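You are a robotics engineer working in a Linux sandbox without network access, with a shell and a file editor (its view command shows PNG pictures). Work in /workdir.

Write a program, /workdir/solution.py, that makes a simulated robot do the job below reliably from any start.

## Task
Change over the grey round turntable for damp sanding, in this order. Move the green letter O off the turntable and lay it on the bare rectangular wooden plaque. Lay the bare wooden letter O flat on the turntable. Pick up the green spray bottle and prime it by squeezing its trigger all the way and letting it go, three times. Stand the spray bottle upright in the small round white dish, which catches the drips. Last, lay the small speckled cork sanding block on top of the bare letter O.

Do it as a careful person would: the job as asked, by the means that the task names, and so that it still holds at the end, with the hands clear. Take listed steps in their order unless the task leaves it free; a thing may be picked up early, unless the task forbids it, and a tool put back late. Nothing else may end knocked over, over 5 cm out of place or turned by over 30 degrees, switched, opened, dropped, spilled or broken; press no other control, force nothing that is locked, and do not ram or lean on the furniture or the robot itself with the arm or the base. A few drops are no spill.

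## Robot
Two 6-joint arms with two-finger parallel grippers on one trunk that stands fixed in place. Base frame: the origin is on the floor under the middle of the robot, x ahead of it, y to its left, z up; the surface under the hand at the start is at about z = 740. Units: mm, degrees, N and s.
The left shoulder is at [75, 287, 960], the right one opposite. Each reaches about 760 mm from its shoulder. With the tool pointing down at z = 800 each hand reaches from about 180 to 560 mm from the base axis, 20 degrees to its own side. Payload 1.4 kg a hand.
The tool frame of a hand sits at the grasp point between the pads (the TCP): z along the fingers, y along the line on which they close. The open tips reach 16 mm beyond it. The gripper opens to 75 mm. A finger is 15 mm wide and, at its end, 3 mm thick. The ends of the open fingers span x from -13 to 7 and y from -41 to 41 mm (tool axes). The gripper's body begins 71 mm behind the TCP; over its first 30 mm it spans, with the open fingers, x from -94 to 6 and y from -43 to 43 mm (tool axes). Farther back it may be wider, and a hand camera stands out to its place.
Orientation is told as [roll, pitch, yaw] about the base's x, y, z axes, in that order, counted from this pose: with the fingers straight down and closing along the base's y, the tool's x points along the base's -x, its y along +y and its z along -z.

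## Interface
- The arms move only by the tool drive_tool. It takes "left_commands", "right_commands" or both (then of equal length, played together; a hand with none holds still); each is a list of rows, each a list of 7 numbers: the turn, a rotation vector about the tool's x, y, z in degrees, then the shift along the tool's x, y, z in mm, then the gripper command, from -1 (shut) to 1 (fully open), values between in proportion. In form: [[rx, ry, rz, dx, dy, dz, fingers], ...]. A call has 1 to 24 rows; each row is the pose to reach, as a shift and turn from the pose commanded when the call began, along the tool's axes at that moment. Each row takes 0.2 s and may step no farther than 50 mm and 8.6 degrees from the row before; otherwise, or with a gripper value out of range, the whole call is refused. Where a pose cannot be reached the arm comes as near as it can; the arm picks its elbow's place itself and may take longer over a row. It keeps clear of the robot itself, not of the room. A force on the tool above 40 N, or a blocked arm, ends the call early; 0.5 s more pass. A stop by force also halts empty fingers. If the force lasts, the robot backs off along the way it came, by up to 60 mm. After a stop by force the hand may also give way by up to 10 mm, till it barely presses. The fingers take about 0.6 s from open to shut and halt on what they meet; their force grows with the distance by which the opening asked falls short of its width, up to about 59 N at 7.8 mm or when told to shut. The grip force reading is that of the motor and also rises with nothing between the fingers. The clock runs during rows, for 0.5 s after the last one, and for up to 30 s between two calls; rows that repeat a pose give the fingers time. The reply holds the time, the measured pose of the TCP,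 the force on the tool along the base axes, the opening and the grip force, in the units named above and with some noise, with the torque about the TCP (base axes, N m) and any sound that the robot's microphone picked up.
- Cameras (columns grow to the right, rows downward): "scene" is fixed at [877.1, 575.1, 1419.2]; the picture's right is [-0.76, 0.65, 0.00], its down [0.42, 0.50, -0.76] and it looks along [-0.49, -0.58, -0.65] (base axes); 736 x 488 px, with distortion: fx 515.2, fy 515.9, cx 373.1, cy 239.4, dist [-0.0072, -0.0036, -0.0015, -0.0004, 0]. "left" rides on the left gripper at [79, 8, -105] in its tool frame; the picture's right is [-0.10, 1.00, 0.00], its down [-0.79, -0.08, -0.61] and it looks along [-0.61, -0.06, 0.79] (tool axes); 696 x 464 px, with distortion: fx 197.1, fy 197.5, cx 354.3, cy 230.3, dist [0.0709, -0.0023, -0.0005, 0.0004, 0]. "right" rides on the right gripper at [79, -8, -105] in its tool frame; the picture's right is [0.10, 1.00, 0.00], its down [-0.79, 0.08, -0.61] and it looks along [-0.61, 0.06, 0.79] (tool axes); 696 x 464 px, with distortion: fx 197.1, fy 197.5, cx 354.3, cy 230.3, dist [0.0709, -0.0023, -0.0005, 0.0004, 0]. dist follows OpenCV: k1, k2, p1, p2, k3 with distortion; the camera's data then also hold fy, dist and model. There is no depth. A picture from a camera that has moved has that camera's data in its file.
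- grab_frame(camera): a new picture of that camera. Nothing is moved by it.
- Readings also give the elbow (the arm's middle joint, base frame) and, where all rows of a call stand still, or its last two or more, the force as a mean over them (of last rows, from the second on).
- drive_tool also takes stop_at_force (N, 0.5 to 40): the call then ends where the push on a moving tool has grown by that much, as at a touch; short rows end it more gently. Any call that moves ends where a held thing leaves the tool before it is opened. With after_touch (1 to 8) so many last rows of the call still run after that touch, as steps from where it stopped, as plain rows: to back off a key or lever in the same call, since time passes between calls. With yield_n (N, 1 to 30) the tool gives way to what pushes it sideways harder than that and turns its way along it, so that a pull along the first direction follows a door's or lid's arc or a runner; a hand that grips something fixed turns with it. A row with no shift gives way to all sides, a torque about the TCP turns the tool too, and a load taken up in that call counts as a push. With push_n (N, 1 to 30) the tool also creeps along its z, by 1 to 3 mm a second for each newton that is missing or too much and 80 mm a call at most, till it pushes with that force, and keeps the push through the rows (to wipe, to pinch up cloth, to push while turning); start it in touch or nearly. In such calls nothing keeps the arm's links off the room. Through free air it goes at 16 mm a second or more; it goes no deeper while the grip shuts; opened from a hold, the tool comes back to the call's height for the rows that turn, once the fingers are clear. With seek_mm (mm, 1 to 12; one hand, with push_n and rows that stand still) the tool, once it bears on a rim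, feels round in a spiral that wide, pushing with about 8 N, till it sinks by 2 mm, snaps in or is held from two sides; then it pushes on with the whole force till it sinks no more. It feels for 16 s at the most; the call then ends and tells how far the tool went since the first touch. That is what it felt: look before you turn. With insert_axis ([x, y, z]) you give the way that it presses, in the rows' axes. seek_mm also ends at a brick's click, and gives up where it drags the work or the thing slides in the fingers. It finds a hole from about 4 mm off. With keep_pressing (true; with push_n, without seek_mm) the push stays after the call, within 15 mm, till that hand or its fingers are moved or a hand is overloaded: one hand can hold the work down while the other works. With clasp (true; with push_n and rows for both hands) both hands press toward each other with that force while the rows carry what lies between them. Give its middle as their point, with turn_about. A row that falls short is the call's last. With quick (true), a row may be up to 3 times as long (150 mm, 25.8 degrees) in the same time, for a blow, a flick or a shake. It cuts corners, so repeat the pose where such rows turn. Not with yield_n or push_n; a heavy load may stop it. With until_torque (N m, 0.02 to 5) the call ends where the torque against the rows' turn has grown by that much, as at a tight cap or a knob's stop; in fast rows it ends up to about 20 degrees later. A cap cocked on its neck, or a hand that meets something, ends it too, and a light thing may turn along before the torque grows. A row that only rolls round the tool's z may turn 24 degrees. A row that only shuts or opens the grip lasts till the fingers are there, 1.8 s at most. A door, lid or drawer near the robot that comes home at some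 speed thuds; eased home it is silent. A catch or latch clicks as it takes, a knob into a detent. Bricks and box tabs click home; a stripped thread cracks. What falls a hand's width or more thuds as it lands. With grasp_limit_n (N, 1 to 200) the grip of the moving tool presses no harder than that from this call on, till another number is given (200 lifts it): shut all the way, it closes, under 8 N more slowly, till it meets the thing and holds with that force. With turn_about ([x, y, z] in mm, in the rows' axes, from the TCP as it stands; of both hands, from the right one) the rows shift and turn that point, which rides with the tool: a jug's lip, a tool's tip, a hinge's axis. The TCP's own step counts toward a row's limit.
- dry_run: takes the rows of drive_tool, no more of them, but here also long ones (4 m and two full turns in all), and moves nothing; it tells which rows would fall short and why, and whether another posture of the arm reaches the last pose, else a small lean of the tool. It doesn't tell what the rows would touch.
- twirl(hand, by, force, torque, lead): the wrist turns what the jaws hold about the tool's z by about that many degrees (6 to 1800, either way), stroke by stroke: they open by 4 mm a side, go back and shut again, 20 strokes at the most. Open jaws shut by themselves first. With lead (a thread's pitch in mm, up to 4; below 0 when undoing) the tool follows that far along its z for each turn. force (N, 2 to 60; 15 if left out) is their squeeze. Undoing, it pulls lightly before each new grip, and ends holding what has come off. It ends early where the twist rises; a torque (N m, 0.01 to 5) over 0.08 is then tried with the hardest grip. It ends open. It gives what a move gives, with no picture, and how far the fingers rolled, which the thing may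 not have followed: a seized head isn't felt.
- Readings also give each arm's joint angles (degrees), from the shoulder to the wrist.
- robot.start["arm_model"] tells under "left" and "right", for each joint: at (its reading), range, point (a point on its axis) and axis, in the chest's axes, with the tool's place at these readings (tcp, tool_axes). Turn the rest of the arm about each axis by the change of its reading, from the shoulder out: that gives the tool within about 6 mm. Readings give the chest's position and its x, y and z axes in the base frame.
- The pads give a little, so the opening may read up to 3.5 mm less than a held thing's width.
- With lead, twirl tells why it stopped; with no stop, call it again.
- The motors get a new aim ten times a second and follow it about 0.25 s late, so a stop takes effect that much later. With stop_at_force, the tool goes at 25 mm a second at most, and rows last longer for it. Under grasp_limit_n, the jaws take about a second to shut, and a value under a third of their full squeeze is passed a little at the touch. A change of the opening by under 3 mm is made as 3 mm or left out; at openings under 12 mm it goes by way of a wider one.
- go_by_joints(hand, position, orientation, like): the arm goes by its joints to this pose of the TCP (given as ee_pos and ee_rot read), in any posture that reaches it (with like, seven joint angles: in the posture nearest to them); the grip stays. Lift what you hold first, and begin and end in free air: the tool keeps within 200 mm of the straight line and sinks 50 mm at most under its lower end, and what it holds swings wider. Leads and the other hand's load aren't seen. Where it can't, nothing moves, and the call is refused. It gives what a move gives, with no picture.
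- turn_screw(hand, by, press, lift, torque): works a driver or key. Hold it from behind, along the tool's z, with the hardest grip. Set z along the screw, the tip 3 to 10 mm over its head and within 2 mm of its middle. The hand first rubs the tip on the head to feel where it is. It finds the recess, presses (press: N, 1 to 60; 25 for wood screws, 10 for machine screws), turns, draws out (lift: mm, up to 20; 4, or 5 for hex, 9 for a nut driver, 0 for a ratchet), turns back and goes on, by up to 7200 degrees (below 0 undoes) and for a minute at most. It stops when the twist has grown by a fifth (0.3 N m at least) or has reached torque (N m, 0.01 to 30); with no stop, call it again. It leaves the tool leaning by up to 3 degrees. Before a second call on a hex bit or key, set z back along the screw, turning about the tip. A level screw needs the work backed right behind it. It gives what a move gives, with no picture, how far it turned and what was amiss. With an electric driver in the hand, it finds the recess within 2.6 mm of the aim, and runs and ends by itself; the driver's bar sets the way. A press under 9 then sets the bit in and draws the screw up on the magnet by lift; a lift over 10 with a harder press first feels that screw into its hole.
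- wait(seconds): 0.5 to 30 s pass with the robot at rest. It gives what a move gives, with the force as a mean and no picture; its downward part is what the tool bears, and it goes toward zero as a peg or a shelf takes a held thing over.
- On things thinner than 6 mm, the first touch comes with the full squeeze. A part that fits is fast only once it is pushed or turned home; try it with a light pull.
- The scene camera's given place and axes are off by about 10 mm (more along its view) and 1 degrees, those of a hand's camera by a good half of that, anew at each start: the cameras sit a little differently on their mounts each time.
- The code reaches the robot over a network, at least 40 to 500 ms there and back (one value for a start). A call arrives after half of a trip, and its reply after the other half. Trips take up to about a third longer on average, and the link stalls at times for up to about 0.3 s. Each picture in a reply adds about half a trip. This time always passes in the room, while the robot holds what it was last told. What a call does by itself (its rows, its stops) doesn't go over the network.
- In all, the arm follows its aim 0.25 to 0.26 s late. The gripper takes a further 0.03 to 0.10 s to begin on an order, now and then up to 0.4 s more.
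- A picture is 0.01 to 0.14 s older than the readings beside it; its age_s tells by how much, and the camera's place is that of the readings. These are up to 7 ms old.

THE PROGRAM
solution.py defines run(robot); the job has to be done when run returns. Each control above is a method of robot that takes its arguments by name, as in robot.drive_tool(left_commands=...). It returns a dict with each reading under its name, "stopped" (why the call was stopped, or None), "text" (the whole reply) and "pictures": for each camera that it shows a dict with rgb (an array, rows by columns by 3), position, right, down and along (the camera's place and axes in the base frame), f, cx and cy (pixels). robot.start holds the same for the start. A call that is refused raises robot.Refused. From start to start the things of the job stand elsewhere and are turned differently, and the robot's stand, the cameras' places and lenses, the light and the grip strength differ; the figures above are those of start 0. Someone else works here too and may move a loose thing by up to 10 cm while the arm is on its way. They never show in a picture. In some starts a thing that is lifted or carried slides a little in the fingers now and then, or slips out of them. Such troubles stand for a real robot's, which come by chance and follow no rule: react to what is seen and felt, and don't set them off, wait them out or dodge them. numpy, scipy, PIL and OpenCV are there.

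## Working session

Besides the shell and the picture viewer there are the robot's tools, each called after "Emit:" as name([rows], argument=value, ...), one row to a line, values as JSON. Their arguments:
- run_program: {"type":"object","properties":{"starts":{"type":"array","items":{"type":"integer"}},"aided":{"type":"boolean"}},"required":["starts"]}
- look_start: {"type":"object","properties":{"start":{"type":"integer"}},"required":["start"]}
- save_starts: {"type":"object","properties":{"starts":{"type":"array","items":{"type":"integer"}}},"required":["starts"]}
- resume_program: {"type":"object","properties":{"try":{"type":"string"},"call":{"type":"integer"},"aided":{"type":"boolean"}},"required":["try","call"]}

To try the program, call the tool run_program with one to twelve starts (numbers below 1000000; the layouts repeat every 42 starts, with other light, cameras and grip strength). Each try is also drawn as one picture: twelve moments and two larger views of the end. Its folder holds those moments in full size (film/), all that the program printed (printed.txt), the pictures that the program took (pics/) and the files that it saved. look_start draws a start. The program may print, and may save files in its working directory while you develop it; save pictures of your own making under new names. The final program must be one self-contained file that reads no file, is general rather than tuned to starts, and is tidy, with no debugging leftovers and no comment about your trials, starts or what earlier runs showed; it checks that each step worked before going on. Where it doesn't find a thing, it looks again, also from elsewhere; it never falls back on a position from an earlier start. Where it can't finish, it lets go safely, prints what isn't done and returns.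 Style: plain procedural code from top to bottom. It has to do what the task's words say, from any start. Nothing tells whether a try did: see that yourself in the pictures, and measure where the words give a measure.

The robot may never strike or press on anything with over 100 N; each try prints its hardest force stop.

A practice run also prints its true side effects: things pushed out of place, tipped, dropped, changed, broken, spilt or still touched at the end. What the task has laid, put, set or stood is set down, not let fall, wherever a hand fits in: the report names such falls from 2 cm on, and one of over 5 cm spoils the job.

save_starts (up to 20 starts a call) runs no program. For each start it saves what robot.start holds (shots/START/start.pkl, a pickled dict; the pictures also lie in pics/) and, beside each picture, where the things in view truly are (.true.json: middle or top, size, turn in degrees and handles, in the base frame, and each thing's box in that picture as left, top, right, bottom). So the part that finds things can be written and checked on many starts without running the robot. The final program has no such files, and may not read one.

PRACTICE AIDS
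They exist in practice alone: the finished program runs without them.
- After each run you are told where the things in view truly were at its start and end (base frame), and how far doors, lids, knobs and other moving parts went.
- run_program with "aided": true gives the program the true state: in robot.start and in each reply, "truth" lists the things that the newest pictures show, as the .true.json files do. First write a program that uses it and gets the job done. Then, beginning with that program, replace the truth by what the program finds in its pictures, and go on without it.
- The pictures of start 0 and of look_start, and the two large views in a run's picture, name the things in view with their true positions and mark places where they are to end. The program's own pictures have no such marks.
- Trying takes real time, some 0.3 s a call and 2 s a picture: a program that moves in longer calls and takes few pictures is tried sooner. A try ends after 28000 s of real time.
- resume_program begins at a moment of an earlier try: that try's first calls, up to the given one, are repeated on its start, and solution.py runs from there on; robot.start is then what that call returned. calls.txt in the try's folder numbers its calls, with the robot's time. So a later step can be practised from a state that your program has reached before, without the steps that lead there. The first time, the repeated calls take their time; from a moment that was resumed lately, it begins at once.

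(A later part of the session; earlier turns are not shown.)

```bash
cd /workdir; sed -n 420,960p solution.py
```

```text
            "dark": ramp(value, 0.55, 0.4) * ramp(rich * value, 0.12, 0.07)}


def picture_pose(picture):
    axes = np.array([picture["right"], picture["down"], picture["along"]], float).T
    return pose(picture["position"], Rotation.from_matrix(axes).as_matrix())


def prepare(world, camera, picture):
    """A view: a picture with its colour maps, its lens and the arms' readings at its time."""
    image = cv2.GaussianBlur(np.float32(picture["rgb"]) / 255, (0, 0), 0.6)
    colours = {colour: np.uint8(255 * suits + 0.5) for colour, suits in colour_maps(image).items()}
    if "block" in world["dropped"]:  # it may have come down with its smooth side up
        colours["cork"] = colours["tan"]
    T, mount = picture_pose(picture), world["mount"].get(camera)
    if camera in SIDE:
        world["angles"][camera] = backward(camera, T @ inv(mount))[0]
    return {"camera": camera, "image": image, "colours": colours, "pose": T, "mount": mount,
            "angles": dict(world["angles"]), "width": dict(world["width"]),
            "focal": np.array([picture["f"], picture.get("fy", picture["f"])]),
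            "centre": np.array([picture["cx"], picture["cy"]]), "lens": picture.get("dist", np.zeros(5))}


def project(view, points):
    """The pixels of points given in the camera's frame."""
    x, y = (np.clip(points[..., k] / np.maximum(points[..., 2], 1), -3, 3) for k in (0, 1))
    k1, k2, p1, p2, k3 = view["lens"]
    r = x * x + y * y
    gain = 1 + r * (k1 + r * (k2 + r * k3))
    bent = [x * gain + 2 * p1 * x * y + p2 * (r + 2 * x * x), y * gain + p1 * (r + 2 * y * y) + 2 * p2 * x * y]
    return np.stack(bent, -1) * view["focal"] + view["centre"]


def in_frame(view, pixels):
    return ((pixels > 3) & (pixels < np.array(view["image"].shape[1::-1]) - 4)).all(-1)


def sample(image, pixels):
    return cv2.remap(image, np.float32(pixels), None, cv2.INTER_LINEAR, borderMode=cv2.BORDER_REPLICATE)


def suiting(view, colour, pixels):
    return np.float32(sample(view["colours"][colour], pixels)) / 255


def sample_colours(view, colours, pixels):
    """For each row of pixels, how well they suit that row's colour."""
    values = np.zeros(pixels.shape[:2], np.float32)
    for colour in set(colours):
        values[colours == colour] = suiting(view, colour, pixels[colours == colour])
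    return values


def outline(shape, eye):
    """The edges that a shape shows to an eye: points, outward normals, whether it is a crease, colour."""
    found = []
    for piece in SHAPES[shape]:
        for points, normals in piece["skins"]:
            facing = (normals * (eye - points)).sum(-1)
            both = np.concatenate([points, normals, facing[..., None]], -1)
            for a, b in ((both, np.roll(both, 1, 1)), (both[:-1], both[1:])):
                flips = a[..., 6] * b[..., 6] < 0
                a, b = a[flips], b[flips]
                rim = a + (b - a) * a[:, 6:] / (a[:, 6:] - b[:, 6:])
                found.append((rim[:, :3], rim[:, 3:6], np.zeros(len(rim), bool), np.full(len(rim), piece["colour"])))
            for ring, up in ((0, -1), (-1, 1)):
                lid, side = up * (eye[2] - points[ring, :, 2]), facing[ring]
                crease, shown = (lid > 0) & (side > 0), (lid > 0) | (side > 0)
                out = np.abs(lid)[:, None] * normals[ring] + np.outer(np.where(crease, -side, abs(side)), up * UP)
                found.append((points[ring][shown], out[shown], crease[shown], np.full(shown.sum(), piece["colour"])))
    points, normals, crease, colour = (np.concatenate(column) for column in zip(*found))
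    return points, unit(normals), crease, colour


def expected_edges(belief, view, names):
    """The visible edges of some shapes in a picture, and how their pixels change with the state."""
    nearby = nudged(belief, np.vstack([np.zeros(STATES), 0.01 * np.eye(STATES)]))
    cameras = camera_pose(view, nearby)
    poses = {name: thing_pose(view, name, nearby) for name in names if name in belief["place"]}
    if view["camera"] in SIDE:
        fingers = finger_solids(tool_pose(view, view["camera"], nearby), view["width"][view["camera"]])
        poses.update({name: T for name, T in fingers if name in names})
    solids = all_solids(view, belief)
    columns = []
    for name, T in poses.items():
        seen_as = inv(cameras) @ T
        points, normals, crease, colour = outline(name, inv(seen_as[0])[:3, 3])
        keep = in_frame(view, project(view, apply(seen_as[0], points))) & ~(crease & (colour == "dark"))
        keep[keep] = ~hidden(solids, apply(T[0], points[keep]), cameras[0, :3, 3])
        if keep.sum() < 15:
            continue
        spots = apply(seen_as, points[keep])
        pixels = project(view, spots)
        away = norm(spots[0], axis=1)
        along = project(view, spots[0] + np.cross(spots[0] / away[:, None], normals[keep] @ seen_as[0, :3, :3].T))
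        across = (along - pixels[0])[:, ::-1] * [1, -1]
        scale = norm(across, axis=1) + 1e-9
        columns.append((np.full(keep.sum(), name), pixels[0], across / scale[:, None], crease[keep], colour[keep],
                        np.moveaxis(pixels[1:] - pixels[0], 0, -1) / 0.01, view["focal"][0] / spots[0, :, 2],
                        np.full(keep.sum(), keep.mean())))
    keys = "name", "pixel", "normal", "crease", "colour", "slope", "scale", "share"
    return dict(zip(keys, map(np.concatenate, zip(*columns))))


def match_edges(view, edges, pixels, reach):
    """Along each edge's normal, the offset of the best edge in the picture and how good that is."""
    steps = np.arange(-np.ceil(reach) - 3.5, np.ceil(reach) + 3.6, 0.5)
    line = pixels[:, None] + steps[:, None] * edges["normal"][:, None]
    shades, suits = sample(view["image"], line), sample_colours(view, edges["colour"], line)
    jump = norm(shades[:, 7:-5] - shades[:, 5:-7], axis=-1)
    contrast = jump / (jump + 0.02 + 0.03 * norm(shades[:, 6:-6], axis=-1))
    inner = (suits[:, :-12] + suits[:, 2:-10] + suits[:, 3:-9]) / 3
    outer = (suits[:, 12:] + suits[:, 10:-2] + suits[:, 9:-3]) / 3
    quality = contrast * (0.15 + 0.85 * inner) * np.where(edges["crease"][:, None], 0.6 * outer, 1 - 0.5 * outer)
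    quality = quality[:, 1:-1] * (jump[:, 1:-1] >= jump[:, 2:]) * (jump[:, 1:-1] >= jump[:, :-2])
    steps, rows = steps[7:-7], np.arange(len(pixels))
    best = (quality * np.exp(-0.5 * (steps / reach) ** 2)).argmax(1)
    a, b, c = (jump[rows, best + k] for k in range(3))
    return steps[best] + 0.5 * np.clip(0.5 * (a - c) / np.minimum(a - 2 * b + c, -1e-6), -0.5, 0.5), quality[rows, best]


def rim_score(view, colours, inner, outer):
    """For many tries side by side, how well pixels just inside and outside an outline suit it."""
    jump = norm(sample(view["image"], inner) - sample(view["image"], outer), axis=-1)
    inside, outside = sample_colours(view, colours, inner), sample_colours(view, colours, outer)
    return (jump / (jump + 0.12) * (0.1 + 0.9 * inside) * (1 - 0.6 * outside) * in_frame(view, inner)).mean(0)


def rough_step(view, edges, cov):
    """Where the belief is vague, a step of the state that brings the outlines onto their colours."""
    rng = np.random.default_rng(0)
    rim = np.flatnonzero(~edges["crease"])
    rim = rim[::1 + len(rim) // 400]
    root = np.linalg.cholesky(cov + 1e-9 * np.eye(STATES))
    _, size, ways = np.linalg.svd(edges["slope"][rim].reshape(-1, STATES) @ root, full_matrices=False)
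    ways = root @ ways[size > 1.5 * np.sqrt(len(rim))].T
    if not ways.size:
        return np.zeros(STATES)
    moves = edges["slope"][rim] @ ways
    middle, spread = np.zeros(ways.shape[1]), np.full(ways.shape[1], 1.4)
    for gap in (8, 6, 4, 3, 2.5):
        tries = middle + spread * rng.standard_normal((400, len(middle)))
        pixels = edges["pixel"][rim, None] + np.swapaxes(moves @ tries.T, 1, 2)
        aside = gap * edges["normal"][rim, None]
        score = rim_score(view, edges["colour"][rim], pixels - aside, pixels + aside) - 0.002 * (tries ** 2).sum(1)
        best = tries[np.argsort(-score)[:20]]
        middle, spread = best.mean(0), 1.2 * best.std(0)
    return ways @ middle


def fit(belief, view, names, rough=True):
    """The belief updated by the edges of some shapes, and for each the quality and the visible share."""
    known = inv(belief["cov"])
    step, information, marks = np.zeros(STATES), known, {}
    for reaches in ((), (8, 5, 4), (3, 2, 2))[not rough:]:
        edges = expected_edges(nudged(belief, step), view, names)
        if not edges:
            return belief, {}
        if not reaches:
            step = rough_step(view, edges, belief["cov"])
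            continue
        slope = np.einsum("nk,nks->ns", edges["normal"], edges["slope"])
        _, owner, counts = np.unique(edges["name"], return_inverse=True, return_counts=True)
        trust = 20 / np.maximum(counts, 80)[owner] / (0.3 ** 2 + (0.6 * edges["scale"]) ** 2)
        slack = np.maximum(1, 0.8 * edges["scale"])
        origin = step
        for reach in reaches:
            offset, quality = match_edges(view, edges, edges["pixel"] + edges["slope"] @ (step - origin), reach + 1)
            wanted = offset + slope @ step
            for _ in range(3):
                miss = (wanted - slope @ step) / slack
                weight = trust * quality / (1 + (miss / (0.35 * reach)) ** 2)
                information = known + slope.T @ (weight[:, None] * slope)
                step = np.linalg.solve(information, slope.T @ (weight * wanted))
        agrees = quality * ramp(np.abs(wanted - slope @ step) / slack, 1.6, 0.6)
        for name in set(edges["name"]):
            own = edges["name"] == name
            marks[name] = agrees[own].sum() / np.where(edges["crease"][own], 0.6, 1).sum(), edges["share"][own][0]
    return {**nudged(belief, step), "cov": inv(information)}, marks


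# ---------------------------------------------------------------- finding things

CELL, TILE = 5.0, 12
FIELD = pose([-120, -840, 0])[:3, 3] + CELL * np.moveaxis(np.mgrid[:18 * TILE, :28 * TILE, :1][..., 0], 0, -1)
HEADINGS = {"turntable": [0], "dish": [0], "bottle": range(0, 360, 30),
            **dict.fromkeys(["green O", "bare O", "plaque", "block"], range(0, 180, 12))}
SURE = {"turntable": 0.38, "green O": 0.42, "bottle": 0.33, "bare O": 0.47, "dish": 0.46, "plaque": 0.48, "block": 0.48}
LIKELY = 0.55  # the part of such a merit that bears out a place where a thing is expected
COARSEST = 4.0  # mm a pixel, beyond which a picture is not searched


def charted(chart, points):
    """What a map of the field says at some points."""
    cell = np.clip(np.rint((points[..., :2] - FIELD[0, 0, :2]) / CELL), 0, np.array(chart.shape) - 1).astype(int)
    return chart[cell[..., 0], cell[..., 1]]


def candidates(belief, view, name, near):
    """The poses, tile by tile over the table, at which a thing's outline suits the picture best."""
    camera = camera_pose(view, belief)
    spots = FIELD + ground(belief, name, FIELD)[..., None] * UP
    body = SHAPES[name][0]
    middle = spots + (body["low"] + body["high"]) / 2 * UP
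    pixels = project(view, apply(inv(camera), middle))
    suits = cv2.blur(suiting(view, body["colour"], pixels) * in_frame(view, pixels), (13, 13))
    others = [(other, T) for other, T in belief["place"].items()
              if not belief["holder"][other] and name not in CARRIERS.get(other, ())]
    allowed = (suits > 0.25) & (distance(others, spots + 25 * UP) > 8)
    allowed &= norm(spots - camera[:3, 3], axis=-1) < COARSEST * view["focal"][0]
    if near is not None:
        allowed &= norm(FIELD[..., :2] - near[:2], axis=-1) < 170
    tiles = np.c_[np.argwhere(allowed) // TILE, spots[allowed][:, 2]]
    found = []
    for tile in np.unique(tiles, axis=0):
        places = spots[allowed][(tiles == tile).all(1)]
        for heading in HEADINGS[name]:
            spun = pose([0, 0, 0], turn("z", heading))
            points, normals, crease, colour = outline(name, apply(inv(spun), camera[None, :3, 3] - places.mean(0))[0])
            rim = np.flatnonzero(~crease)
            rim = rim[::1 + len(rim) // 80]
            sides = [apply(spun, points[rim] + side * normals[rim])[:, None] + places for side in (-4, 4)]
            score = rim_score(view, colour[rim], *(project(view, apply(inv(camera), side)) for side in sides))
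            found.append((score.max(), pose(places[score.argmax()]) @ spun))
    chosen = []
    for _, T in sorted(found, key=lambda item: -item[0])[:60]:
        if all(np.max(np.divide(apart(T, other), (15, 20))) > 1 for other in chosen):
            chosen.append(T)
    return chosen[:7]


def face_points(name):
    """Points all over the face that tells a thing: its top, or the bottle's shoulder."""
    body = SHAPES[name][0]
    if name == "bottle":
        points = body["skins"][0][0].reshape(-1, 3)
        return points[(points[:, 2] > 85) & (points[:, 2] < 135)]
    points = (FIELD[:45, :45] - FIELD[22, 22]).reshape(-1, 3) + body["high"][2] * UP
    return points[part_distance(body, points - 4.5 * UP) < -4]


FACES = {name: face_points(name) for name in THINGS}


def face_evidence(belief, view, name):
    """How much of a thing's face has its colour in a picture, from 0 to 1."""
    camera, T = camera_pose(view, belief), thing_pose(view, name, belief)
    points = apply(T, FACES[name])
    pixels = project(view, apply(inv(camera), points))
    pixels = pixels[in_frame(view, pixels) & ~hidden(all_solids(view, belief), points, camera[:3, 3])][None]
    above = np.array([thing_pose(view, other, belief)[:3, 3] - T[:3, 3] for other in belief["place"]])
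    shaded = ((norm(above[:, :2], axis=1) < 70) & (above[:, 2] > 5)).any()
    if pixels.shape[1] < 20 or (shaded and name in ("plaque", "dish")):
        return 0.7
    suits = ramp(np.mean(suiting(view, SHAPES[name][0]["colour"], pixels) > 0.35), 0.45, 0.9)
    if name == "plaque":
        shades = sample(view["image"], pixels)[0]
        usual = np.median(shades, 0)
        suits *= ramp(np.mean(norm(shades - usual, axis=1) < 0.15 * norm(usual)), 0.3, 0.85)
    return suits


def judge(belief, view, name, marks):
    """How well a picture bears out a thing's place, and how well it shows that place, both from 0 to 1."""
    if name not in marks:
        return 0, 0
    quality, share = marks[name]
    coarseness = norm(camera_pose(view, belief)[:3, 3] - thing_pose(view, name, belief)[:3, 3]) / view["focal"][0]
    return (quality * ramp(share, 0, 0.35) * (0.3 + 0.7 * face_evidence(belief, view, name)),
            ramp(share, 0.15, 0.45) * ramp(coarseness, COARSEST, 0.7 * COARSEST))


def try_place(belief, view, name, T, doubt, rough=False):
    """A thing fitted to a picture from a guess: how good the fit is, and its place."""
    fitted, marks = fit(with_thing(belief, name, T, doubt, belief["holder"].get(name)), view, [name], rough)
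    return judge(fitted, view, name, marks)[0], fitted["place"][name]


def search(world, belief, view, name, anywhere):
    """The best fit of a thing where it is believed to be, else around there or all over the table."""
    found = [(0, None)]
    place = belief["place"].get(name)
    if belief["holder"].get(name):
        for droop in (0, -12, 12, -25, 25):
            found.append(try_place(belief, view, name, pose([0, 0, 0], turn("y", droop)) @ place, GRIPPED, True))
            if found[-1][0] > SURE[name] + 0.1:
                break
        return max(found, key=lambda item: item[0])
    if place is not None:
        found.append(try_place(belief, view, name, place, doubt_at_rest(name, place), True))
    if max(quality for quality, _ in found) < SURE[name] + 0.12:
        for T in candidates(without(belief, name), view, name, None if anywhere or place is None else place[:3, 3]):
            quality, T = try_place(belief, view, name, T, doubt_at_rest(name, T))
            found.append((quality - 0.12 * (charted(world["clutter gap"], T[:3, 3]) < 0), T))
    return max(found, key=lambda item: item[0])


def drifted(world, view):
    """The belief grown less sure since the last picture, the more so the more an arm's posture has changed."""
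    belief, drift = world["belief"], np.zeros(STATES)
    for hand in SIDE:
        moved = np.abs(view["angles"][hand] - world["last angles"][hand]).max()
        drift[SLOT[hand]] = np.multiply(ARM_DRIFT, min(3, 0.2 + moved / 25))
    for name, holder in belief["holder"].items():
        drift[SLOT[name]] = GRIP_DRIFT if holder else REST_DRIFT
    world["last angles"] = view["angles"]
    return {**belief, "cov": belief["cov"] + np.diag(drift ** 2)}


def lost(world, name):
    return world["credit"][name] < LIKELY * SURE[name]


def vouched_for(world, name):
    """Whether what has been laid on a thing is still seen there, so that the thing itself must be beneath it."""
    places = world["belief"]["place"]
    loads = [load for load in world["touched"] if name in CARRIERS[load] and not world["belief"]["holder"][load]]
    return any(lies_over(name, places[name], places[load][None, :3, 3]) and not lost(world, load) for load in loads)


def backing(belief, views, name, place):
    """The best merit that some pictures give a place of a thing, summed over the cameras."""
    merits = [(view["camera"], try_place(belief, view, name, place, RESTING)[0]) for view in views]
    return sum(max(merit for source, merit in merits if source == camera) for camera in dict(merits))


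def study(world, view, wanted=(), jury=()):
    """Updates the belief by a picture, finds anew what has moved, and returns the things recognised.

    With a jury of pictures, wanted things are sought all over the table, and it decides between rival places.
    A thing's credit is the best merit that it has had in its place, until a picture shows it missing there.
    A hand's camera sees too little of a bottle that hangs from that same hand.
    """
    belief = drifted(world, view)
    things = [name for name in THINGS if (name, belief["holder"].get(name)) != ("bottle", view["camera"])]
    fitted, marks = fit(belief, view, things + FINGERS)
    good = [name for name, (quality, _) in marks.items()
            if quality > (LIKELY * SURE[name] if name in THINGS and not belief["holder"][name] else 0.18)]
    belief = fitted if len(good) == len(marks) else fit(belief, view, good)[0]
    seen = []
    for name in things:
        quality, telling = judge(fitted, view, name, marks)
        credit = max(quality, world["credit"][name] * (1 - telling * ramp(quality / SURE[name], 0.45, 0.2)))
        if vouched_for(world, name):
            credit = max(credit, world["credit"][name])
        elif name in wanted or (telling > 0.5 and quality < LIKELY * SURE[name]):
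            better, place = search(world, belief, view, name, jury and name in wanted)
            holder, former = belief["holder"].get(name), belief["place"].get(name)
            if better <= SURE[name]:
                moved = False
            elif holder or (telling > 0.5 and apart(place, former)[0] < 50):
                moved = better > quality + (0.15 if holder else 0.08)
            else:
                moved = (credit < LIKELY * SURE[name]
                         or backing(belief, jury, name, place) > backing(belief, jury, name, former) + 0.08)
            if moved:
                doubt = GRIPPED if holder else np.multiply(doubt_at_rest(name, place), [3, 3, 1, 1, 1, 2.5])
                belief = fit(with_thing(belief, name, place, doubt, holder), view, [name], rough=False)[0]
                quality, credit, world["witnesses"][name] = better, better, set()
        if quality > LIKELY * SURE[name]:
            seen.append(name)
        if quality > SURE[name]:
            world["witnesses"][name].add(view["camera"])
        world["credit"][name] = credit
    world["belief"] = belief
    return seen


def bare_table(belief, view):
    """The cells of the field that a picture shows as bare table."""
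    camera = camera_pose(view, belief)
    points = FIELD + (TABLE + 16) * UP
    pixels = project(view, apply(inv(camera), points))
    free = in_frame(view, pixels) & (suiting(view, "dark", pixels) > 0.5)
    free &= norm(points - camera[:3, 3], axis=-1) < COARSEST * view["focal"][0]
    free[free] = ~hidden(all_solids(view, belief), points[free], camera[:3, 3])
    return free


def signed_gap(mask):
    """For each cell of the field, how far it lies outside a region."""
    mask = np.uint8(mask)
    return CELL * (cv2.distanceTransform(1 - mask, cv2.DIST_L2, 5) - cv2.distanceTransform(mask, cv2.DIST_L2, 5) - 0.5)


def hull_gap(points):
    """For each cell of the field, how far it lies outside the convex hull of some points."""
    area = np.zeros(FIELD.shape[:2], np.uint8)
    cells = np.int32((points[:, :2] - FIELD[0, 0, :2])[:, ::-1] / CELL)
    return signed_gap(cv2.fillConvexPoly(area, cv2.convexHull(cells), 1))


def chart_table(world):
    """Maps where other things may stand, and where there is surely table.

    The table's edge runs between the robot and the job's things, so there is table among and just behind them.
    """
    clutter = ~np.any([bare_table(world["belief"], view) for view in world["views"]], 0)
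    places, feet = world["belief"]["place"], []
    for name, T in places.items():
        clutter &= side_distance(SHAPES[name][0]["rows"], apply(inv(T), FIELD + (T[2, 3] + 27) * UP)) > 9
        feet += [point for point in apply(T, cloud(name, 6)) if point[2] < T[2, 3] + 1 < TABLE + 20]
    world["clutter gap"] = signed_gap(cv2.morphologyEx(np.uint8(clutter), cv2.MORPH_OPEN, np.ones((3, 3))))
    world["outside"] = hull_gap(np.array([T[:3, 3] for T in places.values()]))
    world["off table"] = hull_gap(np.vstack([feet, feet + 250 * unit(np.array(feet) * [1, 1, 0])]))


# ---------------------------------------------------------------- clearance
# For planning, a hand is a set of balls in its tool frame: x, y, z, radius and the gap it likes.

HAND_BALLS = ([(88, y, -126, 14, 25) for y in (-7, 7)] + [(55, 0, -127, 10, 25), (20, 0, -127, 12, 25)]
              + [(-44, 0, z, 32, 30) for z in (-125, -160, -195)] + [(-78, 0, -118, 20, 25)]
              + [(x, y, -82, 24, 25) for x in (-12, -45, -78) for y in (-27, 27)])
FINGER_BALLS = [(-8, 12, -50, 15, 15), (-40, 12, -52, 15, 15), (-70, 12, -58, 15, 15), (-3, 6, -25, 9, 10),
                (-28, 6, -26, 9, 10), (1, 3, -6, 5, 7), (-15, 3, -4, 5, 7), (2, 2, 11, 4, 6), (-5, 2, 7, 4, 6)]
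ARM_BALLS = [(0.6, 40), (1, 48), (1.25, 42), (1.5, 40), (1.75, 40), (2, 42), (2.5, 42), (3, 42), (3.7, 38)]
HOVER = 60
REGRASP = 6
LOADS = {name: cloud(name, 22) for name in THINGS}


def balls(belief, hand, angles, opening):
    """The middles, radii and wanted gaps of the balls that stand for a hand and its arm."""
    T, joints = true_arm(belief, hand, angles)
    fingers = [(x, side * (y + opening / 2), *others) for x, y, *others in FINGER_BALLS for side in (-1, 1)]
    own = np.array(HAND_BALLS + fingers)
    along, radii = np.array(ARM_BALLS).T
    shares = np.maximum(0, 1 - np.abs(along[:, None] - np.arange(5)))
    return (np.concatenate([apply(T, own[:, :3]), shares @ joints], -2),
            np.r_[own[:, 3], radii], np.r_[own[:, 4], np.full(len(radii), 35)])


def obstacles(world, *ignored):
    belief = world["belief"]
    return [("stand", np.eye(4))] + [(name, T) for name, T in belief["place"].items()
                                     if name not in ignored and not belief["holder"][name]]


def other_arm(world, hand):
    other = OTHER[hand]
    load = [(name, thing_pose(world, name)) for name in THINGS if name == held(world, other)]
    return arm_solids(world["belief"], other, world["angles"][other], world["width"][other]) + load


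def clutter_gap(world, points):
    """How far points are from what else stands on the table, taken as the taller the farther out it is."""
    top = TABLE + 36 + 190 * ramp(charted(world["outside"], points), 240, 560)
    return corner_distance(charted(world["clutter gap"], points), points[..., 2] - top)


def arm_gaps(world, hand, angles, opening, solids):
    """For each ball its gap to known things, table and own arm, its gap to other things, and the gap it likes."""
    points, radii, wanted = balls(world["belief"], hand, angles, opening)
    known = np.minimum(distance(solids, points, 85), points[..., 2] - TABLE)
    count = len(HAND_BALLS)
    shoulder, upper_arm = np.array([60, 300 * SIDE[hand], 900]), points[..., -len(ARM_BALLS), None, :]
    for own in (shoulder, shoulder + 60 * UP, (shoulder + 2 * upper_arm) / 3, upper_arm):
        known[..., :count] = np.minimum(known[..., :count], norm(points[..., :count, :] - own, axis=-1) - 45)
    return known - radii, clutter_gap(world, points) - radii, wanted


def posture_cost(world, hand, poses, opening, solids, way=HOVER * UP):
    """What it costs in reach and clearance to bring a tool to each pose from a way off; inf if it can't."""
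    flat = poses.reshape(-1, 4, 4)
    way = np.broadcast_to(way, poses.shape[:-2] + (3,)).reshape(-1, 3)
    cost = np.zeros(len(flat))
    for share in (0, 1):
        live = np.flatnonzero(np.isfinite(cost))
        angles, margin = readings_for(world["belief"], hand, pose(share * way[live]) @ flat[live])
        strain = 6 * ramp(margin, 22, 2) ** 2 + 16 * ramp(margin, 10, 2) + 5 * ramp(angles[:, 0], 50, 90) ** 2
        cost[live] = np.maximum(cost[live], np.where(margin > 2, strain, np.inf))
        live, angles = live[margin > 2], angles[margin > 2]
        for part_of in np.array_split(np.arange(len(live)), 1 + len(live) // 3000):
            known, other, wanted = arm_gaps(world, hand, angles[part_of], opening, solids)
            tight = 10 * ramp(known, wanted, 2) ** 2 + 30 * ramp(known, 0.5 * wanted, 0) ** 2 * (wanted > 20)
            tight = np.where(known > 1.5, tight, np.inf).max(-1, initial=0)
            tight += 12 * (ramp(other, 0.6 * wanted, -6) ** 2).max(-1, initial=0)
            cost[live[part_of]] += tight * (1 - 0.6 * share)
    return cost.reshape(poses.shape[:-2])


def holding_cost(world, hand, poses, grasps, *conditions):
    """The posture cost of each grasp of a thing in each of some poses, reckoned a few grasps at a time."""
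    batches = np.array_split(grasps, 1 + len(grasps) * len(poses) // 30000)
    return np.concatenate([posture_cost(world, hand, poses @ batch[:, None], *conditions) for batch in batches])


def resting_cost(world, name, poses, solids, wanted):
    """What it costs in clearance to lower a thing to each pose."""
    points = apply(poses, LOADS[name])
    known = np.min([distance(solids, points + height * UP, wanted).min(-1) for height in (2, 25, 50)], 0)
    other = clutter_gap(world, points).min(-1)
    return np.where(known > 2, 12 * ramp(known, wanted, 0) ** 2, np.inf) + 14 * ramp(other, 0.6 * wanted, -8) ** 2


# ---------------------------------------------------------------- grasps and goals

def pinch(point, heading, tilt, depth):
    """The tool pose that sinks the pads to a depth round a point of a top face, and their length there."""
    T = pointing([0, 0, 0], heading, tilt)
    pad = apply(T, PAD)
    sunk = pad[:, 2] < pad[:, 2].min() + depth
    forwards = np.array([np.cos(np.radians(heading)), np.sin(np.radians(heading)), 0])
    span = pad[sunk] @ forwards
    return pose(point - forwards * (span.min() + span.max()) / 2 - (pad[:, 2].min() + depth) * UP) @ T, np.ptp(span)


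PAD = np.array([(x, 0, z + 1) for z in np.arange(-45, 14.5) for x in (6, np.interp(z, *np.array(FINGER).T[:2]))])
TILTS = (-15, 0, 15, 27, 36, 42, 47, 52, 56, 60, 64)


def letter_grasps():
    """Across the wall of an O, with one finger in its hole.

    At a straight wall the hand may lean back from the O to reach farther. In a bend, fingers that
    come in flat are apt to twist it.
    """
    holds = (21, 0, 0), (15, 0, 1.5), (18, 11, 5), (15, 21, 9)
    for end, heading, tilt, (depth, lean, cost) in product((0, 180), (90, 270), TILTS, holds):
        half = pose([0, 0, 0], turn("z", end))
        T, length = pinch([0, 0, depth / 2], heading, tilt, depth)
        cost += 1.5 * ramp(abs(tilt - 20), 20, 45)
        for y in (-16, -8, 0, 8, 16):
            if length < 60 - 2 * abs(y):
                yield half @ pose([37, y, 31 - depth / 2], turn("y", lean)) @ T, cost + (y / 16) ** 2
        for angle in range(18, 180, 18):
            if length < 26 and not lean:
                in_bend = half @ pose([0, 21, 0], turn("z", angle)) @ pose([37, 0, 31 - depth / 2])
                yield in_bend @ T, cost + 12 + 13 * ramp(tilt, 27, 56)


def block_grasps():
    """Across the block's width, best near its middle."""
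    for x, heading, tilt, (depth, cost) in product((-25, -12, 0, 12, 25), (0, 180), TILTS, ((20, 0), (14, 1.5))):
        yield pinch([x, 0, 30], heading, tilt, depth)[0], (x / 18) ** 2 + cost + ramp(abs(tilt - 20), 20, 45)


def bottle_grasps():
    """Across the head, which leaves the trigger and the collar free for the other hand."""
    for x, heading, tilt in product((-14, -2, 10), (0, 180), range(-10, 76, 5)):
        yield pinch([x, 0, 223], heading, tilt, 25)[0], ((x + 2) / 10) ** 2 + 2 * ramp(abs(tilt - 30), 15, 45)
```

```bash
cd /workdir; sed -n 960,1440p solution.py
```

```text
        yield pinch([x, 0, 223], heading, tilt, 25)[0], ((x + 2) / 10) ** 2 + 2 * ramp(abs(tilt - 30), 15, 45)


def gather(grasps):
    return tuple(np.array(column) for column in zip(*grasps))


GRASPS = {"green O": gather(letter_grasps()), "bare O": gather(letter_grasps()), "block": gather(block_grasps()),
          "bottle": gather(bottle_grasps())}
WIDTHS = {"green O": 36, "bare O": 36, "block": 62, "bottle": 26}
OPENINGS = {"green O": 64, "bare O": 64, "block": 75, "bottle": 70}


def squared(grasps):
    """What grasps become when the closing pads have turned the thing's upright sides flat against them."""
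    closing = grasps[..., :3, 1]
    righting = Rotation.from_rotvec(np.cross(closing, unit(closing * [1, 1, 0])))
    return pose(grasps[..., :3, 3], righting.as_matrix() @ grasps[..., :3, :3])


def goals(world, name, target, fine=False):
    """The poses in which a thing may be laid on its target, with what each costs.

    Far away, few are in reach. There an O may be laid at the plaque's near end, to be pushed on later.
    """
    base = world["belief"]["place"][target]
    base = pose(world["aim off"][name]) @ level(base, base[2, 3])
    step = 5 if fine or np.hypot(base[0, 3] - 60, abs(base[1, 3]) - 300) > 690 else 10
    if target == "plaque":
        along, across = np.arange(-60, 61, 12 * step / 10), np.arange(-39, 40, 3)
    else:
        along = across = {"turntable": [-30, -15, 0, 15, 30], "bare O": [-10, 0, 10], "dish": [0]}[target]
    x, y, heading = np.meshgrid(along, across, np.arange(0, 360, step), indexing="ij")
    rotations = turn("z", heading.ravel()).reshape(x.shape + (3, 3))
    poses = base @ pose(np.stack([x, y, 0 * x + TOPS[target]], -1), rotations)
    cost = {"plaque": 7, "bare O": 1}.get(target, 0) * ramp(np.abs(heading % 180 - 90), 0, 45)
    if target == "plaque":
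        steady = corner_distance(np.abs(x) - 36, np.abs(y) - 15) < 25
        cost += np.where(steady, np.minimum(x ** 2 / 100, 4 + np.abs(x) / 5) + y ** 2 / 100, np.inf)
    else:
        cost += (x ** 2 + y ** 2) / (200 if target == "turntable" else 40)
    solids = obstacles(world, name, target, *CARRIERS.get(target, ()))
    cost += [resting_cost(world, name, row, solids, 10) for row in poses]
    keep = np.isfinite(cost) & (np.argsort(np.argsort(cost, 1), 1) < 3) & (cost < cost.min() + 25)
    return poses[keep], cost[keep] - cost.min()


def free_spots(world, name):
    """Poses near the job's things at which a thing can be put down for a while, with their costs."""
    step, margin, headings = (6, 200, np.arange(0, 360, 30)) if name == "bottle" else (7, 60, np.arange(0, 180, 22.5))
    firm = (world["outside"] < margin) & (world["off table"] < -25)
    places = FIELD[::step, ::step][firm[::step, ::step]] + TABLE * UP
    here = thing_pose(world, name)[None, :3, 3] * [1, 1, 0]
    places = np.vstack([places, here + ground(world["belief"], name, here) * UP])
    poses = pose(places[:, None], turn("z", headings))
    cost = resting_cost(world, name, poses, obstacles(world, name), 30) + 6 * ramp(poses[..., 0, 3], 260, 200)
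    if name == "green O" and places[-1, 2] > TABLE + 40:
        cost[-1] = 0
    return poses[cost < 6], cost[cost < 6]


def spots_out_of_the_way(world):
    """Free spots for the bottle, which cost the more the nearer they are to the arms' ways to the other things."""
    poses, cost = free_spots(world, "bottle")
    ways = np.array([(1 - share) * np.array([60, 300 * side]) + share * thing_pose(world, name)[:2, 3]
                     for side in SIDE.values() for name in ("turntable", "plaque", "bare O")
                     for share in (0.5, 0.65, 0.8, 1)])
    cost = cost + 20 * ramp(norm(poses[:, None, :2, 3] - ways, axis=-1).min(1), 230, 60)
    cost = cost + 5 * ramp(norm(poses[:, :2, 3] - thing_pose(world, "dish")[:2, 3], axis=1), 180, 100)
    cheapest = np.argsort(cost)[:400]
    return poses[cheapest], cost[cheapest]


def laying_cost(world, hand, name, grasps, ends):
    """What it costs to lay a thing down in each of some poses, for each grasp."""
    return holding_cost(world, hand, ends[0], grasps, OPENINGS[name] - 10, obstacles(world, name)) + ends[1]


def cheapest_laying(world, name, ends):
    """The onward cost for a plan whose end is one of some poses."""
    return lambda hand, grasps: laying_cost(world, hand, name, grasps, ends).min(1, initial=np.inf)


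def plan(world, name, onward_cost):
    """The cheapest way to take a thing for its next use, at once or by way of a free spot.

    onward_cost(hand, grasps) tells what that use costs. Returns the whole cost, the hand, its grasp
    and the spot to go to first, if any.
    """
    now, solids, opening = world["belief"]["place"][name], obstacles(world, name), OPENINGS[name]
    grasps, grasp_cost = GRASPS[name]
    holds = squared(grasps)
    distrust = sum(8 * ramp(np.max(apart(grasps, failed), 0), 25, 0) for failed in world["failed grasps"][name])
    taking = {hand: grasp_cost + distrust + posture_cost(world, hand, now @ grasps, opening, solids) for hand in SIDE}
    options = [(np.inf, None, None, None)]
    for hand in SIDE:
        able = np.flatnonzero(taking[hand] < taking[hand].min() + 40)
        if len(able):
            total = taking[hand][able] + onward_cost(hand, holds[able])
            options.append((total.min(), hand, grasps[able[total.argmin()]], None))
    spots, spot_cost = free_spots(world, name)
    if min(option[0] for option in options) > REGRASP + 4 and len(spots):
        onwards = np.full(len(spots), np.inf)
        for hand in SIDE:
            using = grasp_cost + onward_cost(hand, holds)
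            able = np.argsort(using)[:60]
            total = holding_cost(world, hand, spots, grasps[able], opening, solids).T + using[able]
            onwards = np.minimum(onwards, total.min(1))
        useful = np.argsort(onwards + spot_cost)[:150]
        for hand in SIDE:
            able = np.argsort(taking[hand])[:200]
            total = holding_cost(world, hand, spots[useful], holds[able], opening, solids).T + taking[hand][able]
            total += (onwards + spot_cost)[useful, None] + REGRASP
            spot, grasp = np.unravel_index(total.argmin(), total.shape)
            options.append((total.min(), hand, grasps[able[grasp]], spots[useful[spot]]))
    return min(options, key=lambda option: option[0])


def best_push(world, name, target):
    """The push with shut fingertips that best brings an O to its target's middle: what it gains and the hand.

    Then, in the O's frame, the tool's first and last pose and the pose that the O gets.
    """
    course, askew, tilt, length = np.array(list(product(range(0, 360, 12), range(-40, 41, 20), TILTS[3:-1],
                                                        range(18, 49, 6)))).T
    T, ahead = thing_pose(world, name), turn("z", course)[..., 0]
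    wall = 65 - side_distance(SHAPES[name][0]["rows"], -65 * ahead)
    touch = pointing(21 * UP - (wall[:, None] + 12) * ahead, course + askew, tilt)
    pushed = pose(length[:, None] * ahead)
    first, last = pose(-20 * ahead) @ touch, pushed @ touch
    before, after = ((inv(thing_pose(world, target)) @ U)[..., :2, 3] ** 2 @ [1, 2] for U in (T, T @ pushed))
    gain = (before - after) / 50 - np.abs(askew) / 20
    gain -= resting_cost(world, name, T @ pushed, obstacles(world, name, target), 10)
    gains = {hand: gain - posture_cost(world, hand, T @ first, 0, obstacles(world))
             - posture_cost(world, hand, T @ last, 0, obstacles(world, name), 10 * UP) for hand in SIDE}
    hand = max(SIDE, key=lambda arm: gains[arm].max())
    best = gains[hand].argmax()
    return gains[hand][best], hand, first[best], last[best], pushed[best]


def bottle_in_the_way(world, name, target):
    """Whether it is the bottle that makes a thing hard to bring to its target."""
    def cost(case):
        return plan(case, name, cheapest_laying(case, name, goals(case, name, target)))[0]

    usual = cost(world)
    return usual > 19 and usual > cost({**world, "belief": without(world["belief"], "bottle")}) + 8


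# The squeezing hand comes from the side, with one finger before the trigger and one behind the collar.
SQUEEZES = np.array([pointing([-15.5, 0, height], heading, tilt, roll) @ pose([0, 0, 4]) for heading in (90, -90)
                     for height, tilt, roll in ((150, 90, 0), (152.5, 96, 0), (155, 102, 0), (163, 60, 180),
                                                (164, 70, 180), (165, 80, 180), (166, 90, 180))])
OPEN_HAND = np.concatenate([apply(T, cloud(shape, 8)) for shape, T in
                            finger_solids(np.eye(4), 75) + finger_solids(np.eye(4), 48) + [("palm", np.eye(4))]])
RUN_IN = 70


def priming_options(world, holder, grasps):
    """For each grasp of the bottle: the least cost of priming, the bottle's pose and the other hand's squeeze."""
    solids = obstacles(world, "bottle")
    places = FIELD[::12, ::12][world["outside"][::12, ::12] < 300]
    places = places[(np.abs(places[:, 0] - 420) < 200) & (np.abs(places[:, 1]) < 330)]
    places = (places[:, None] + np.outer(TABLE + np.array([55, 95, 135]), UP)).reshape(-1, 3)
    poses = pose(places[:, None], turn("z", np.arange(0, 360, 15))).reshape(-1, 4, 4)
    load, middle = apply(poses, LOADS["bottle"]), poses[:, :3, 3]
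    below = middle * [1, 1, 0] + (TABLE + 10) * UP
    cost = (12 * ramp(np.minimum(distance(solids, load), clutter_gap(world, load)).min(1), 40, 10) ** 2
            + 3 * ramp(np.minimum(distance(solids, below, 100), clutter_gap(world, below)), 100, 0)
            + (middle[:, 2] - TABLE) / 25 + np.maximum(charted(world["outside"], middle), 0) / 40 + poses[:, 0, 0] - 1)
    poses, cost = poses[cost < 14], cost[cost < 14]
    tools = poses[:, None] @ SQUEEZES
    cost = cost[:, None] + posture_cost(world, OTHER[holder], tools, 75, solids, -RUN_IN * tools[..., :3, 2])
    keep = np.argsort(cost.min(1))[:500]
    poses, cost = poses[keep], cost[keep]
    holding = holding_cost(world, holder, poses, grasps, WIDTHS["bottle"], solids, 10 * UP)
    gaps = np.array([distance(finger_solids(grasp, WIDTHS["bottle"]) + [("palm", grasp), ("camera", grasp)],
                              apply(SQUEEZES, OPEN_HAND), 30).min(1) for grasp in grasps])
    total = cost + holding[..., None] + np.where(gaps > 4, 12 * ramp(gaps, 25, 0) ** 2, np.inf)[:, None]
    place, squeeze = np.unravel_index(total.reshape(len(grasps), -1).argmin(1), cost.shape)
    return total.min((1, 2)), poses[place], SQUEEZES[squeeze]


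# ---------------------------------------------------------------- moving

HIGH = TABLE + 275  # above every thing of the job
FRICTION = np.array([[0, 0.05, 0.42, 0.4, 0.3, 0.22],  # degrees by which each joint trails its command,
                     [0.4, 1.3, 0, 0, 0, 0]])  # and so many more for each metre of reach
LONGEST_LAG = 42  # an arm that ends its rows much farther than this from its command counts as blocked
BERTH = 22  # the robot halts an arm that comes nearer than this to the other one
SOFTNESS = np.array([0.72, 0.72, 0.72, 5.7, 5.7, 5.7])  # degrees for each N m
WEIGHTS = {"green O": (2, 15), "bare O": (2, 15), "bottle": (5.4, 70), "block": (0.5, 15)}  # N, and the middle's height


def read_pose(reply, hand):
    return pose(reply[hand + "_ee_pos"], turn("xyz", reply[hand + "_ee_rot"]) @ DOWN)


def note(world, reply):
    for hand in SIDE:
        world["angles"][hand] = backward(hand, read_pose(reply, hand))[0]
        world["width"][hand] = reply[hand + "_width"]


def after_move(world, hand, aim, reply):
    """Notes what a move has done and tells whether all of it was in reach. Raises if it was stopped or lost a load."""
    note(world, reply)
    whole = not reply["stopped"] and "out of reach" not in reply["text"]
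    world["aim"][hand] = aim if whole else read_pose(reply, hand)
    world["parked"].discard(hand)
    check_hold(world)
    if reply["stopped"]:
        raise RuntimeError(f"the {hand} arm {reply['stopped']}")
    return whole


def check_hold(world):
    """Raises if a thing has left the hand that held it."""
    for hand in SIDE:
        name = held(world, hand)
        if name and world["width"][hand] < WIDTHS[name] - 8:
            count_as_put_down(world, name)
            world["dropped"].add(name)
            world["layings"][name] = 0
            raise RuntimeError(f"the {name} slipped out of the {hand} hand")


def count_as_put_down(world, name, T=None):
    """Takes a thing to rest at a pose, or else right below the hand, until a picture tells better."""
    if T is None:
        T = thing_pose(world, name)
        T = level(T, ground(world["belief"], name, T[None, :3, 3])[0])
    world["belief"] = with_thing(world["belief"], name, T, doubt_at_rest(name, T))
    world["credit"][name] = 0


def drive(world, hand, corners):
    """Commands a hand along straight lines through some poses, as far as it gets."""
    aims = [world["aim"][hand]]
    for corner in corners:
        step = untwist(inv(aims[-1]) @ corner)
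        count = 1 + int(max(norm(step[:3]) / 35, norm(step[3:]) / 6))
        aims += list(aims[-1] @ twist(np.outer(np.arange(1, count + 1) / count, step)))
    for first in range(1, len(aims), 24):
        batch = np.array(aims[first:first + 24])
        rows = [[*step[3:], *step[:3], world["opening"][hand] / 37.5 - 1]
                for step in untwist(inv(aims[first - 1]) @ batch).tolist()]
        if not after_move(world, hand, batch[-1], world["robot"].drive_tool(**{hand + "_commands": rows})):
            renew_aim(world, hand)
            return


def step_to(world, hand, aim):
    """Commands a pose close by in the base frame, and not from the last command as rows do."""
    orientation = Rotation.from_matrix(aim[:3, :3] @ DOWN).as_euler("xyz", degrees=True)
    after_move(world, hand, aim, world["robot"].go_by_joints(
        hand=hand, position=aim[:3, 3].tolist(), orientation=orientation.tolist(),
        like=np.insert(backward(hand, aim)[0], 2, 0).tolist()))


def set_fingers(world, hand, opening):
    if opening != world["opening"][hand]:
        world["opening"][hand] = opening
        drive(world, hand, [world["aim"][hand]] * 2)


def sag(world, hand, angles):
    """By how much the joints' commands have to lead to bear what the hand holds."""
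    name = held(world, hand)
    if not name:
        return 0 * angles
    weight, height = WEIGHTS[name]
    tools = forward(hand, angles[..., None, :] + np.vstack([np.zeros(6), np.degrees(0.001) * np.eye(6)]))[0]
    heights = apply(tools @ world["belief"]["place"][name], height * UP[None])[..., 0, 2]
    return weight * SOFTNESS * (heights[..., 1:] - heights[..., :1])


def within_limits(hand, angles):
    """The tool pose for joint angles that are kept inside their ranges."""
    return forward(hand, np.clip(angles, JOINT_LOW + 0.5, JOINT_HIGH - 0.5))[0]


def commands(world, hand, path, bearing=1):
    """The poses to command so that the soft joints follow a path of readings against load and friction.

    A joint that goes on the way it came keeps the lead that it has now, so that new tries close in.
    """
    now = world["angles"][hand]
    lead = backward(hand, world["aim"][hand])[0] - now - sag(world, hand, now)
    friction = FRICTION[0] + FRICTION[1] * norm(world["aim"][hand][:2, 3] - [60, 300 * SIDE[hand]]) / 1000
    least, most = np.clip(lead, -friction - 1, -friction), np.clip(lead, friction, friction + 1)
    aims = path + bearing * sag(world, hand, path)
    for k, step in enumerate(np.diff([now, *path], axis=0)):
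        lead = np.clip(lead + 10 * step, least, most)
        aims[k] += lead
    return within_limits(hand, aims)


def follow(world, hand, path):
    """Takes an arm along a path of readings: in one go, or step by step where its load makes it lag far."""
    aims = commands(world, hand, path)
    if apart(aims, forward(hand, path)[0])[0].max() < LONGEST_LAG:
        drive(world, hand, aims)
    else:
        for angles in path:
            step_to(world, hand, commands(world, hand, angles[None])[0])


def glide(world, hand, T, stride=8, easing=False):
    """Takes a tool straight to a true pose near by. With easing it hands its load over to what lies beneath."""
    now = tool_pose(world, hand)
    step = untwist(inv(now) @ T)
    count = 1 + int(max(norm(step[:3]), 3 * norm(step[3:])) / stride)
    shares = np.arange(1, count + 1)[:, None] / count
    path = readings_for(world["belief"], hand, now @ twist(shares * step))[0]
    if easing:
        drive(world, hand, commands(world, hand, path, 1 - shares))
    else:
        follow(world, hand, path)


def feel(world, hand, T):
    """Takes a tool slowly to a pose among things, and returns how far off it stays."""
    miss = np.inf
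    for _ in range(3):
        glide(world, hand, T, 4)
        miss, before = apart(tool_pose(world, hand), T)[0], miss
        if miss < 3 or miss > min(25, before - 1.5):
            break
    return miss


def path_cost(world, hand, poses, berth=BERTH):
    """For paths of read poses, what each pose costs in reach and clearance, and its smallest gap."""
    belief, name = world["belief"], held(world, hand)
    angles, stretch = backward(hand, poses)
    margin = np.minimum(stretch, np.minimum(angles - JOINT_LOW, JOINT_HIGH - angles).min(-1))
    solids, neighbour = obstacles(world), other_arm(world, hand)
    known, other, wanted = arm_gaps(world, hand, angles, world["width"][hand], solids)
    points, radii, _ = balls(belief, hand, angles, world["width"][hand])
    gaps = np.minimum(np.minimum(known, other), distance(neighbour, points, 85 + berth) - radii - berth)
    wanted = np.minimum(wanted + 22, 45)
    if name:
        load = apply(true_arm(belief, hand, angles)[0] @ belief["place"][name], LOADS[name])
        gap = np.min([distance(solids + neighbour, load, 40), load[..., 2] - TABLE, clutter_gap(world, load)], 0)
        gaps, wanted = np.concatenate([gaps, gap.min(-1, keepdims=True)], -1), np.r_[wanted, 35]
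    cost = (4 * np.maximum(0, 1 - gaps / wanted) ** 2 + np.maximum(0, -gaps)).max(-1)
    cost += 2 * np.maximum(0, 1 - margin) + 2 * ramp(stretch, 18, 0) ** 2
    cost[..., 1:] += np.maximum(0, np.abs(np.diff(angles, axis=-2)).max(-1) - 15)
    return cost, np.minimum(gaps.min(-1), margin + 5)


def route(world, hand, goal, berth):
    """A path of readings up to a goal: the joints' own way, bent round whatever is in it."""
    start = world["angles"][hand]
    ends = forward(hand, np.array([start, goal]))[0]
    shares = np.linspace(0, 1, int(np.clip(max(np.abs(goal - start).max() / 3.5, apart(*ends)[0] / 16), 9, 48)))
    direct = forward(hand, start + np.outer(shares, goal - start))[0]
    if held(world, hand):
        upward = unit(ends[0, 2, :3] + np.outer(shares, ends[1, 2, :3] - ends[0, 2, :3]))
        leaning = np.einsum("nij,nj->ni", direct[:, :3, :3], upward)
        righting = np.cross(leaning, UP) / np.sinc(np.arccos(np.clip(leaning[:, 2:], -0.99, 1)) / np.pi)
        direct[:, :3, :3] = Rotation.from_rotvec(righting).as_matrix() @ direct[:, :3, :3]
    knots = [0, 0.14, 0.38, 0.62, 0.86, 1]
    hats = np.array([np.interp(shares, knots, np.eye(6)[k]) for k in range(1, 5)]).T
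    arches = [aside * turn("z", heading)[:, 0] + height * UP for height in (0, 30, 60, 110, 170, 240)
              for aside, heading in [(0, 0)] + [(90, heading) for heading in range(0, 360, 60)]]
    bends = np.array([0.6, 1, 1, 0.6])[:, None] * np.array(arches)[:, None]
    spread = np.full((4, 3), 20 + 0.1 * apart(*ends)[0])
    for count in range(24):
        paths = pose(hats @ bends) @ direct
        cost, gaps = path_cost(world, hand, paths, berth)
        length = norm(np.diff(paths[..., :3, 3], axis=1), axis=-1).sum(1)
        dip = np.maximum(0, ends[:, 2, 3].min() - 10 - paths[..., 2, 3]).sum(1)
        order = np.argsort(cost.sum(1) + length / 100 + dip / 20)
        best, best_cost, gap = paths[order[0]], cost[order[0]], gaps[order[0]]
        if best_cost.max() < 0.3 + best_cost[[0, -1]].max() and (best_cost.mean() < 0.3 or count > 8):
            break
        elite = bends[order[:8]]
        spread = 0.7 * spread + 0.3 * elite.std(0) if count else spread
        noise = world["dice"].standard_normal((2, 100, 4, 3))
        bends = np.concatenate([elite, elite[0] + 0.7 * spread * (noise[0] + noise[1, :, :1])])
    if gap.min() < min(2, gap[0] - 3, gap[-1] - 3):
        raise RuntimeError(f"no clear path for the {hand} arm")
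    return backward(hand, best[1:])[0]


def renew_aim(world, hand):
    """Commands the pose that a hand has: rows count from the last command, which a stop leaves in doubt."""
    angles = world["angles"][hand]
    try:
        step_to(world, hand, within_limits(hand, angles + sag(world, hand, angles)))
    except world["robot"].Refused as refusal:
        print("Going on from the last command:", refusal)


def travel(world, hand, T):
    """Takes a tool through free air to a true pose."""
    for count in range(3):
        renew_aim(world, hand)
        follow(world, hand, route(world, hand, readings_for(world["belief"], hand, T)[0], BERTH + 10 * count))
        if apart(tool_pose(world, hand), T)[0] < 20:
            return
    raise RuntimeError(f"the {hand} hand did not arrive")


def lift(world, hand, height):
    """Raises a hand, first sideways if something is in the way above it. The bottle would drag its dish along."""
    sizes = () if held(world, hand) == "bottle" else (12, 25, 45)
    asides = np.vstack([np.zeros((1, 3))] + [far * turn("z", np.arange(0, 360, 30))[..., 0] for far in sizes])
    rises = np.r_[8, 12, 14, 16, np.linspace(20, max(height, 20), 5)]
    shifts = asides[:, None] * np.clip((np.arange(9) - 1) / 2, 0, 1)[:, None] + np.outer(rises, UP)
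    paths = pose(shifts) @ forward(hand, world["angles"][hand])[0]
    best = paths[(path_cost(world, hand, paths)[0].sum(1) + norm(asides, axis=1) / 4).argmin()]
    follow(world, hand, backward(hand, best)[0])


def unfold(world, hand):
    """Swings a tightly folded arm up and out: on its way straight up, the hand would meet the upper arm."""
    swings = np.array(list(product(range(-12, 13, 3), (-4, -10, -16), [0], (-16, -24, -32), [0], [0])))
    paths = world["angles"][hand] + swings[:, None] * np.linspace(0, 1, 10)[1:, None]
    cost = path_cost(world, hand, forward(hand, paths)[0])[0].sum(1) + np.abs(swings[:, 0]) / 20
    follow(world, hand, paths[cost.argmin()])


def park(world, hand):
    """Folds an idle arm up at its own side, where it hides least from the scene camera."""
    if hand in world["parked"] or held(world, hand):
        return
    belief = world["belief"]
    swings = np.arange(-20, 121, 10)
    headings = SIDE[hand] * swings
    poses = pointing([60, 300 * SIDE[hand], HIGH + 35] + 270 * turn("z", headings)[..., 0], headings, 20)
    cost = posture_cost(world, hand, poses, 75, obstacles(world), 0 * UP) + np.abs(swings - 50) / 30
    eye = camera_pose(world["views"][0], belief)[:3, 3]
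    points = np.concatenate([apply(T, LOADS[name][::6]) for name, T in obstacles(world)[1:]])
    for k, angles in enumerate(readings_for(belief, hand, poses)[0]):
        cost[k] += 30 * hidden(arm_solids(belief, hand, angles, 75), points, eye).mean()
    travel(world, hand, poses[cost.argmin()])
    world["parked"].add(hand)


# ---------------------------------------------------------------- looking

SPOTS = FIELD[::10, ::10].reshape(-1, 3) + (TABLE + 20) * UP


def take_picture(world, camera):
    """A view from a camera, once the arms have stopped swinging."""
    for _ in range(4):
        before = dict(world["angles"])
        note(world, world["robot"].wait(seconds=0.5))
        if max(np.abs(world["angles"][hand] - before[hand]).max() for hand in SIDE) < 0.35:
            break
    check_hold(world)
    return prepare(world, camera, world["robot"].grab_frame(camera=camera)["pictures"][camera])


def look(world, camera, wanted=()):
    return study(world, take_picture(world, camera), wanted)


def nearness(places, radius):
    """For each spot of the table, how near it is to one of some poses, from 0 to 1."""
    return np.max([np.exp(-0.5 * (norm(SPOTS[:, :2] - T[:2, 3], axis=1) / radius) ** 2) for T in places], 0)


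def best_view(world, hand, spots, interest, flank):
    """The high pose from which a hand's camera sees most of interest: its worth, and how well it sees each spot.

    A flank is a direction across which the camera is to look.
    """
    least, most = [-120, 200, 0, -50, 0], [120, 640, 50, 50, 55]
    bearing, far, height, askew, tilt = world["dice"].uniform(least, most, (1500, 5)).T
    places = [60, 300 * SIDE[hand], HIGH] + far[:, None] * turn("z", bearing)[..., 0] + np.outer(height, UP)
    poses = pointing(places, bearing + askew, tilt)
    for way in (-15, HOVER):
        poses = poses[posture_cost(world, hand, poses, 75, obstacles(world) + other_arm(world, hand), way * UP) < 0.5]
    cameras = poses @ world["mount"][hand]
    local = apply(inv(cameras), spots)
    across, down = (local[..., k] / np.maximum(local[..., 2], 1) for k in (0, 1))
```

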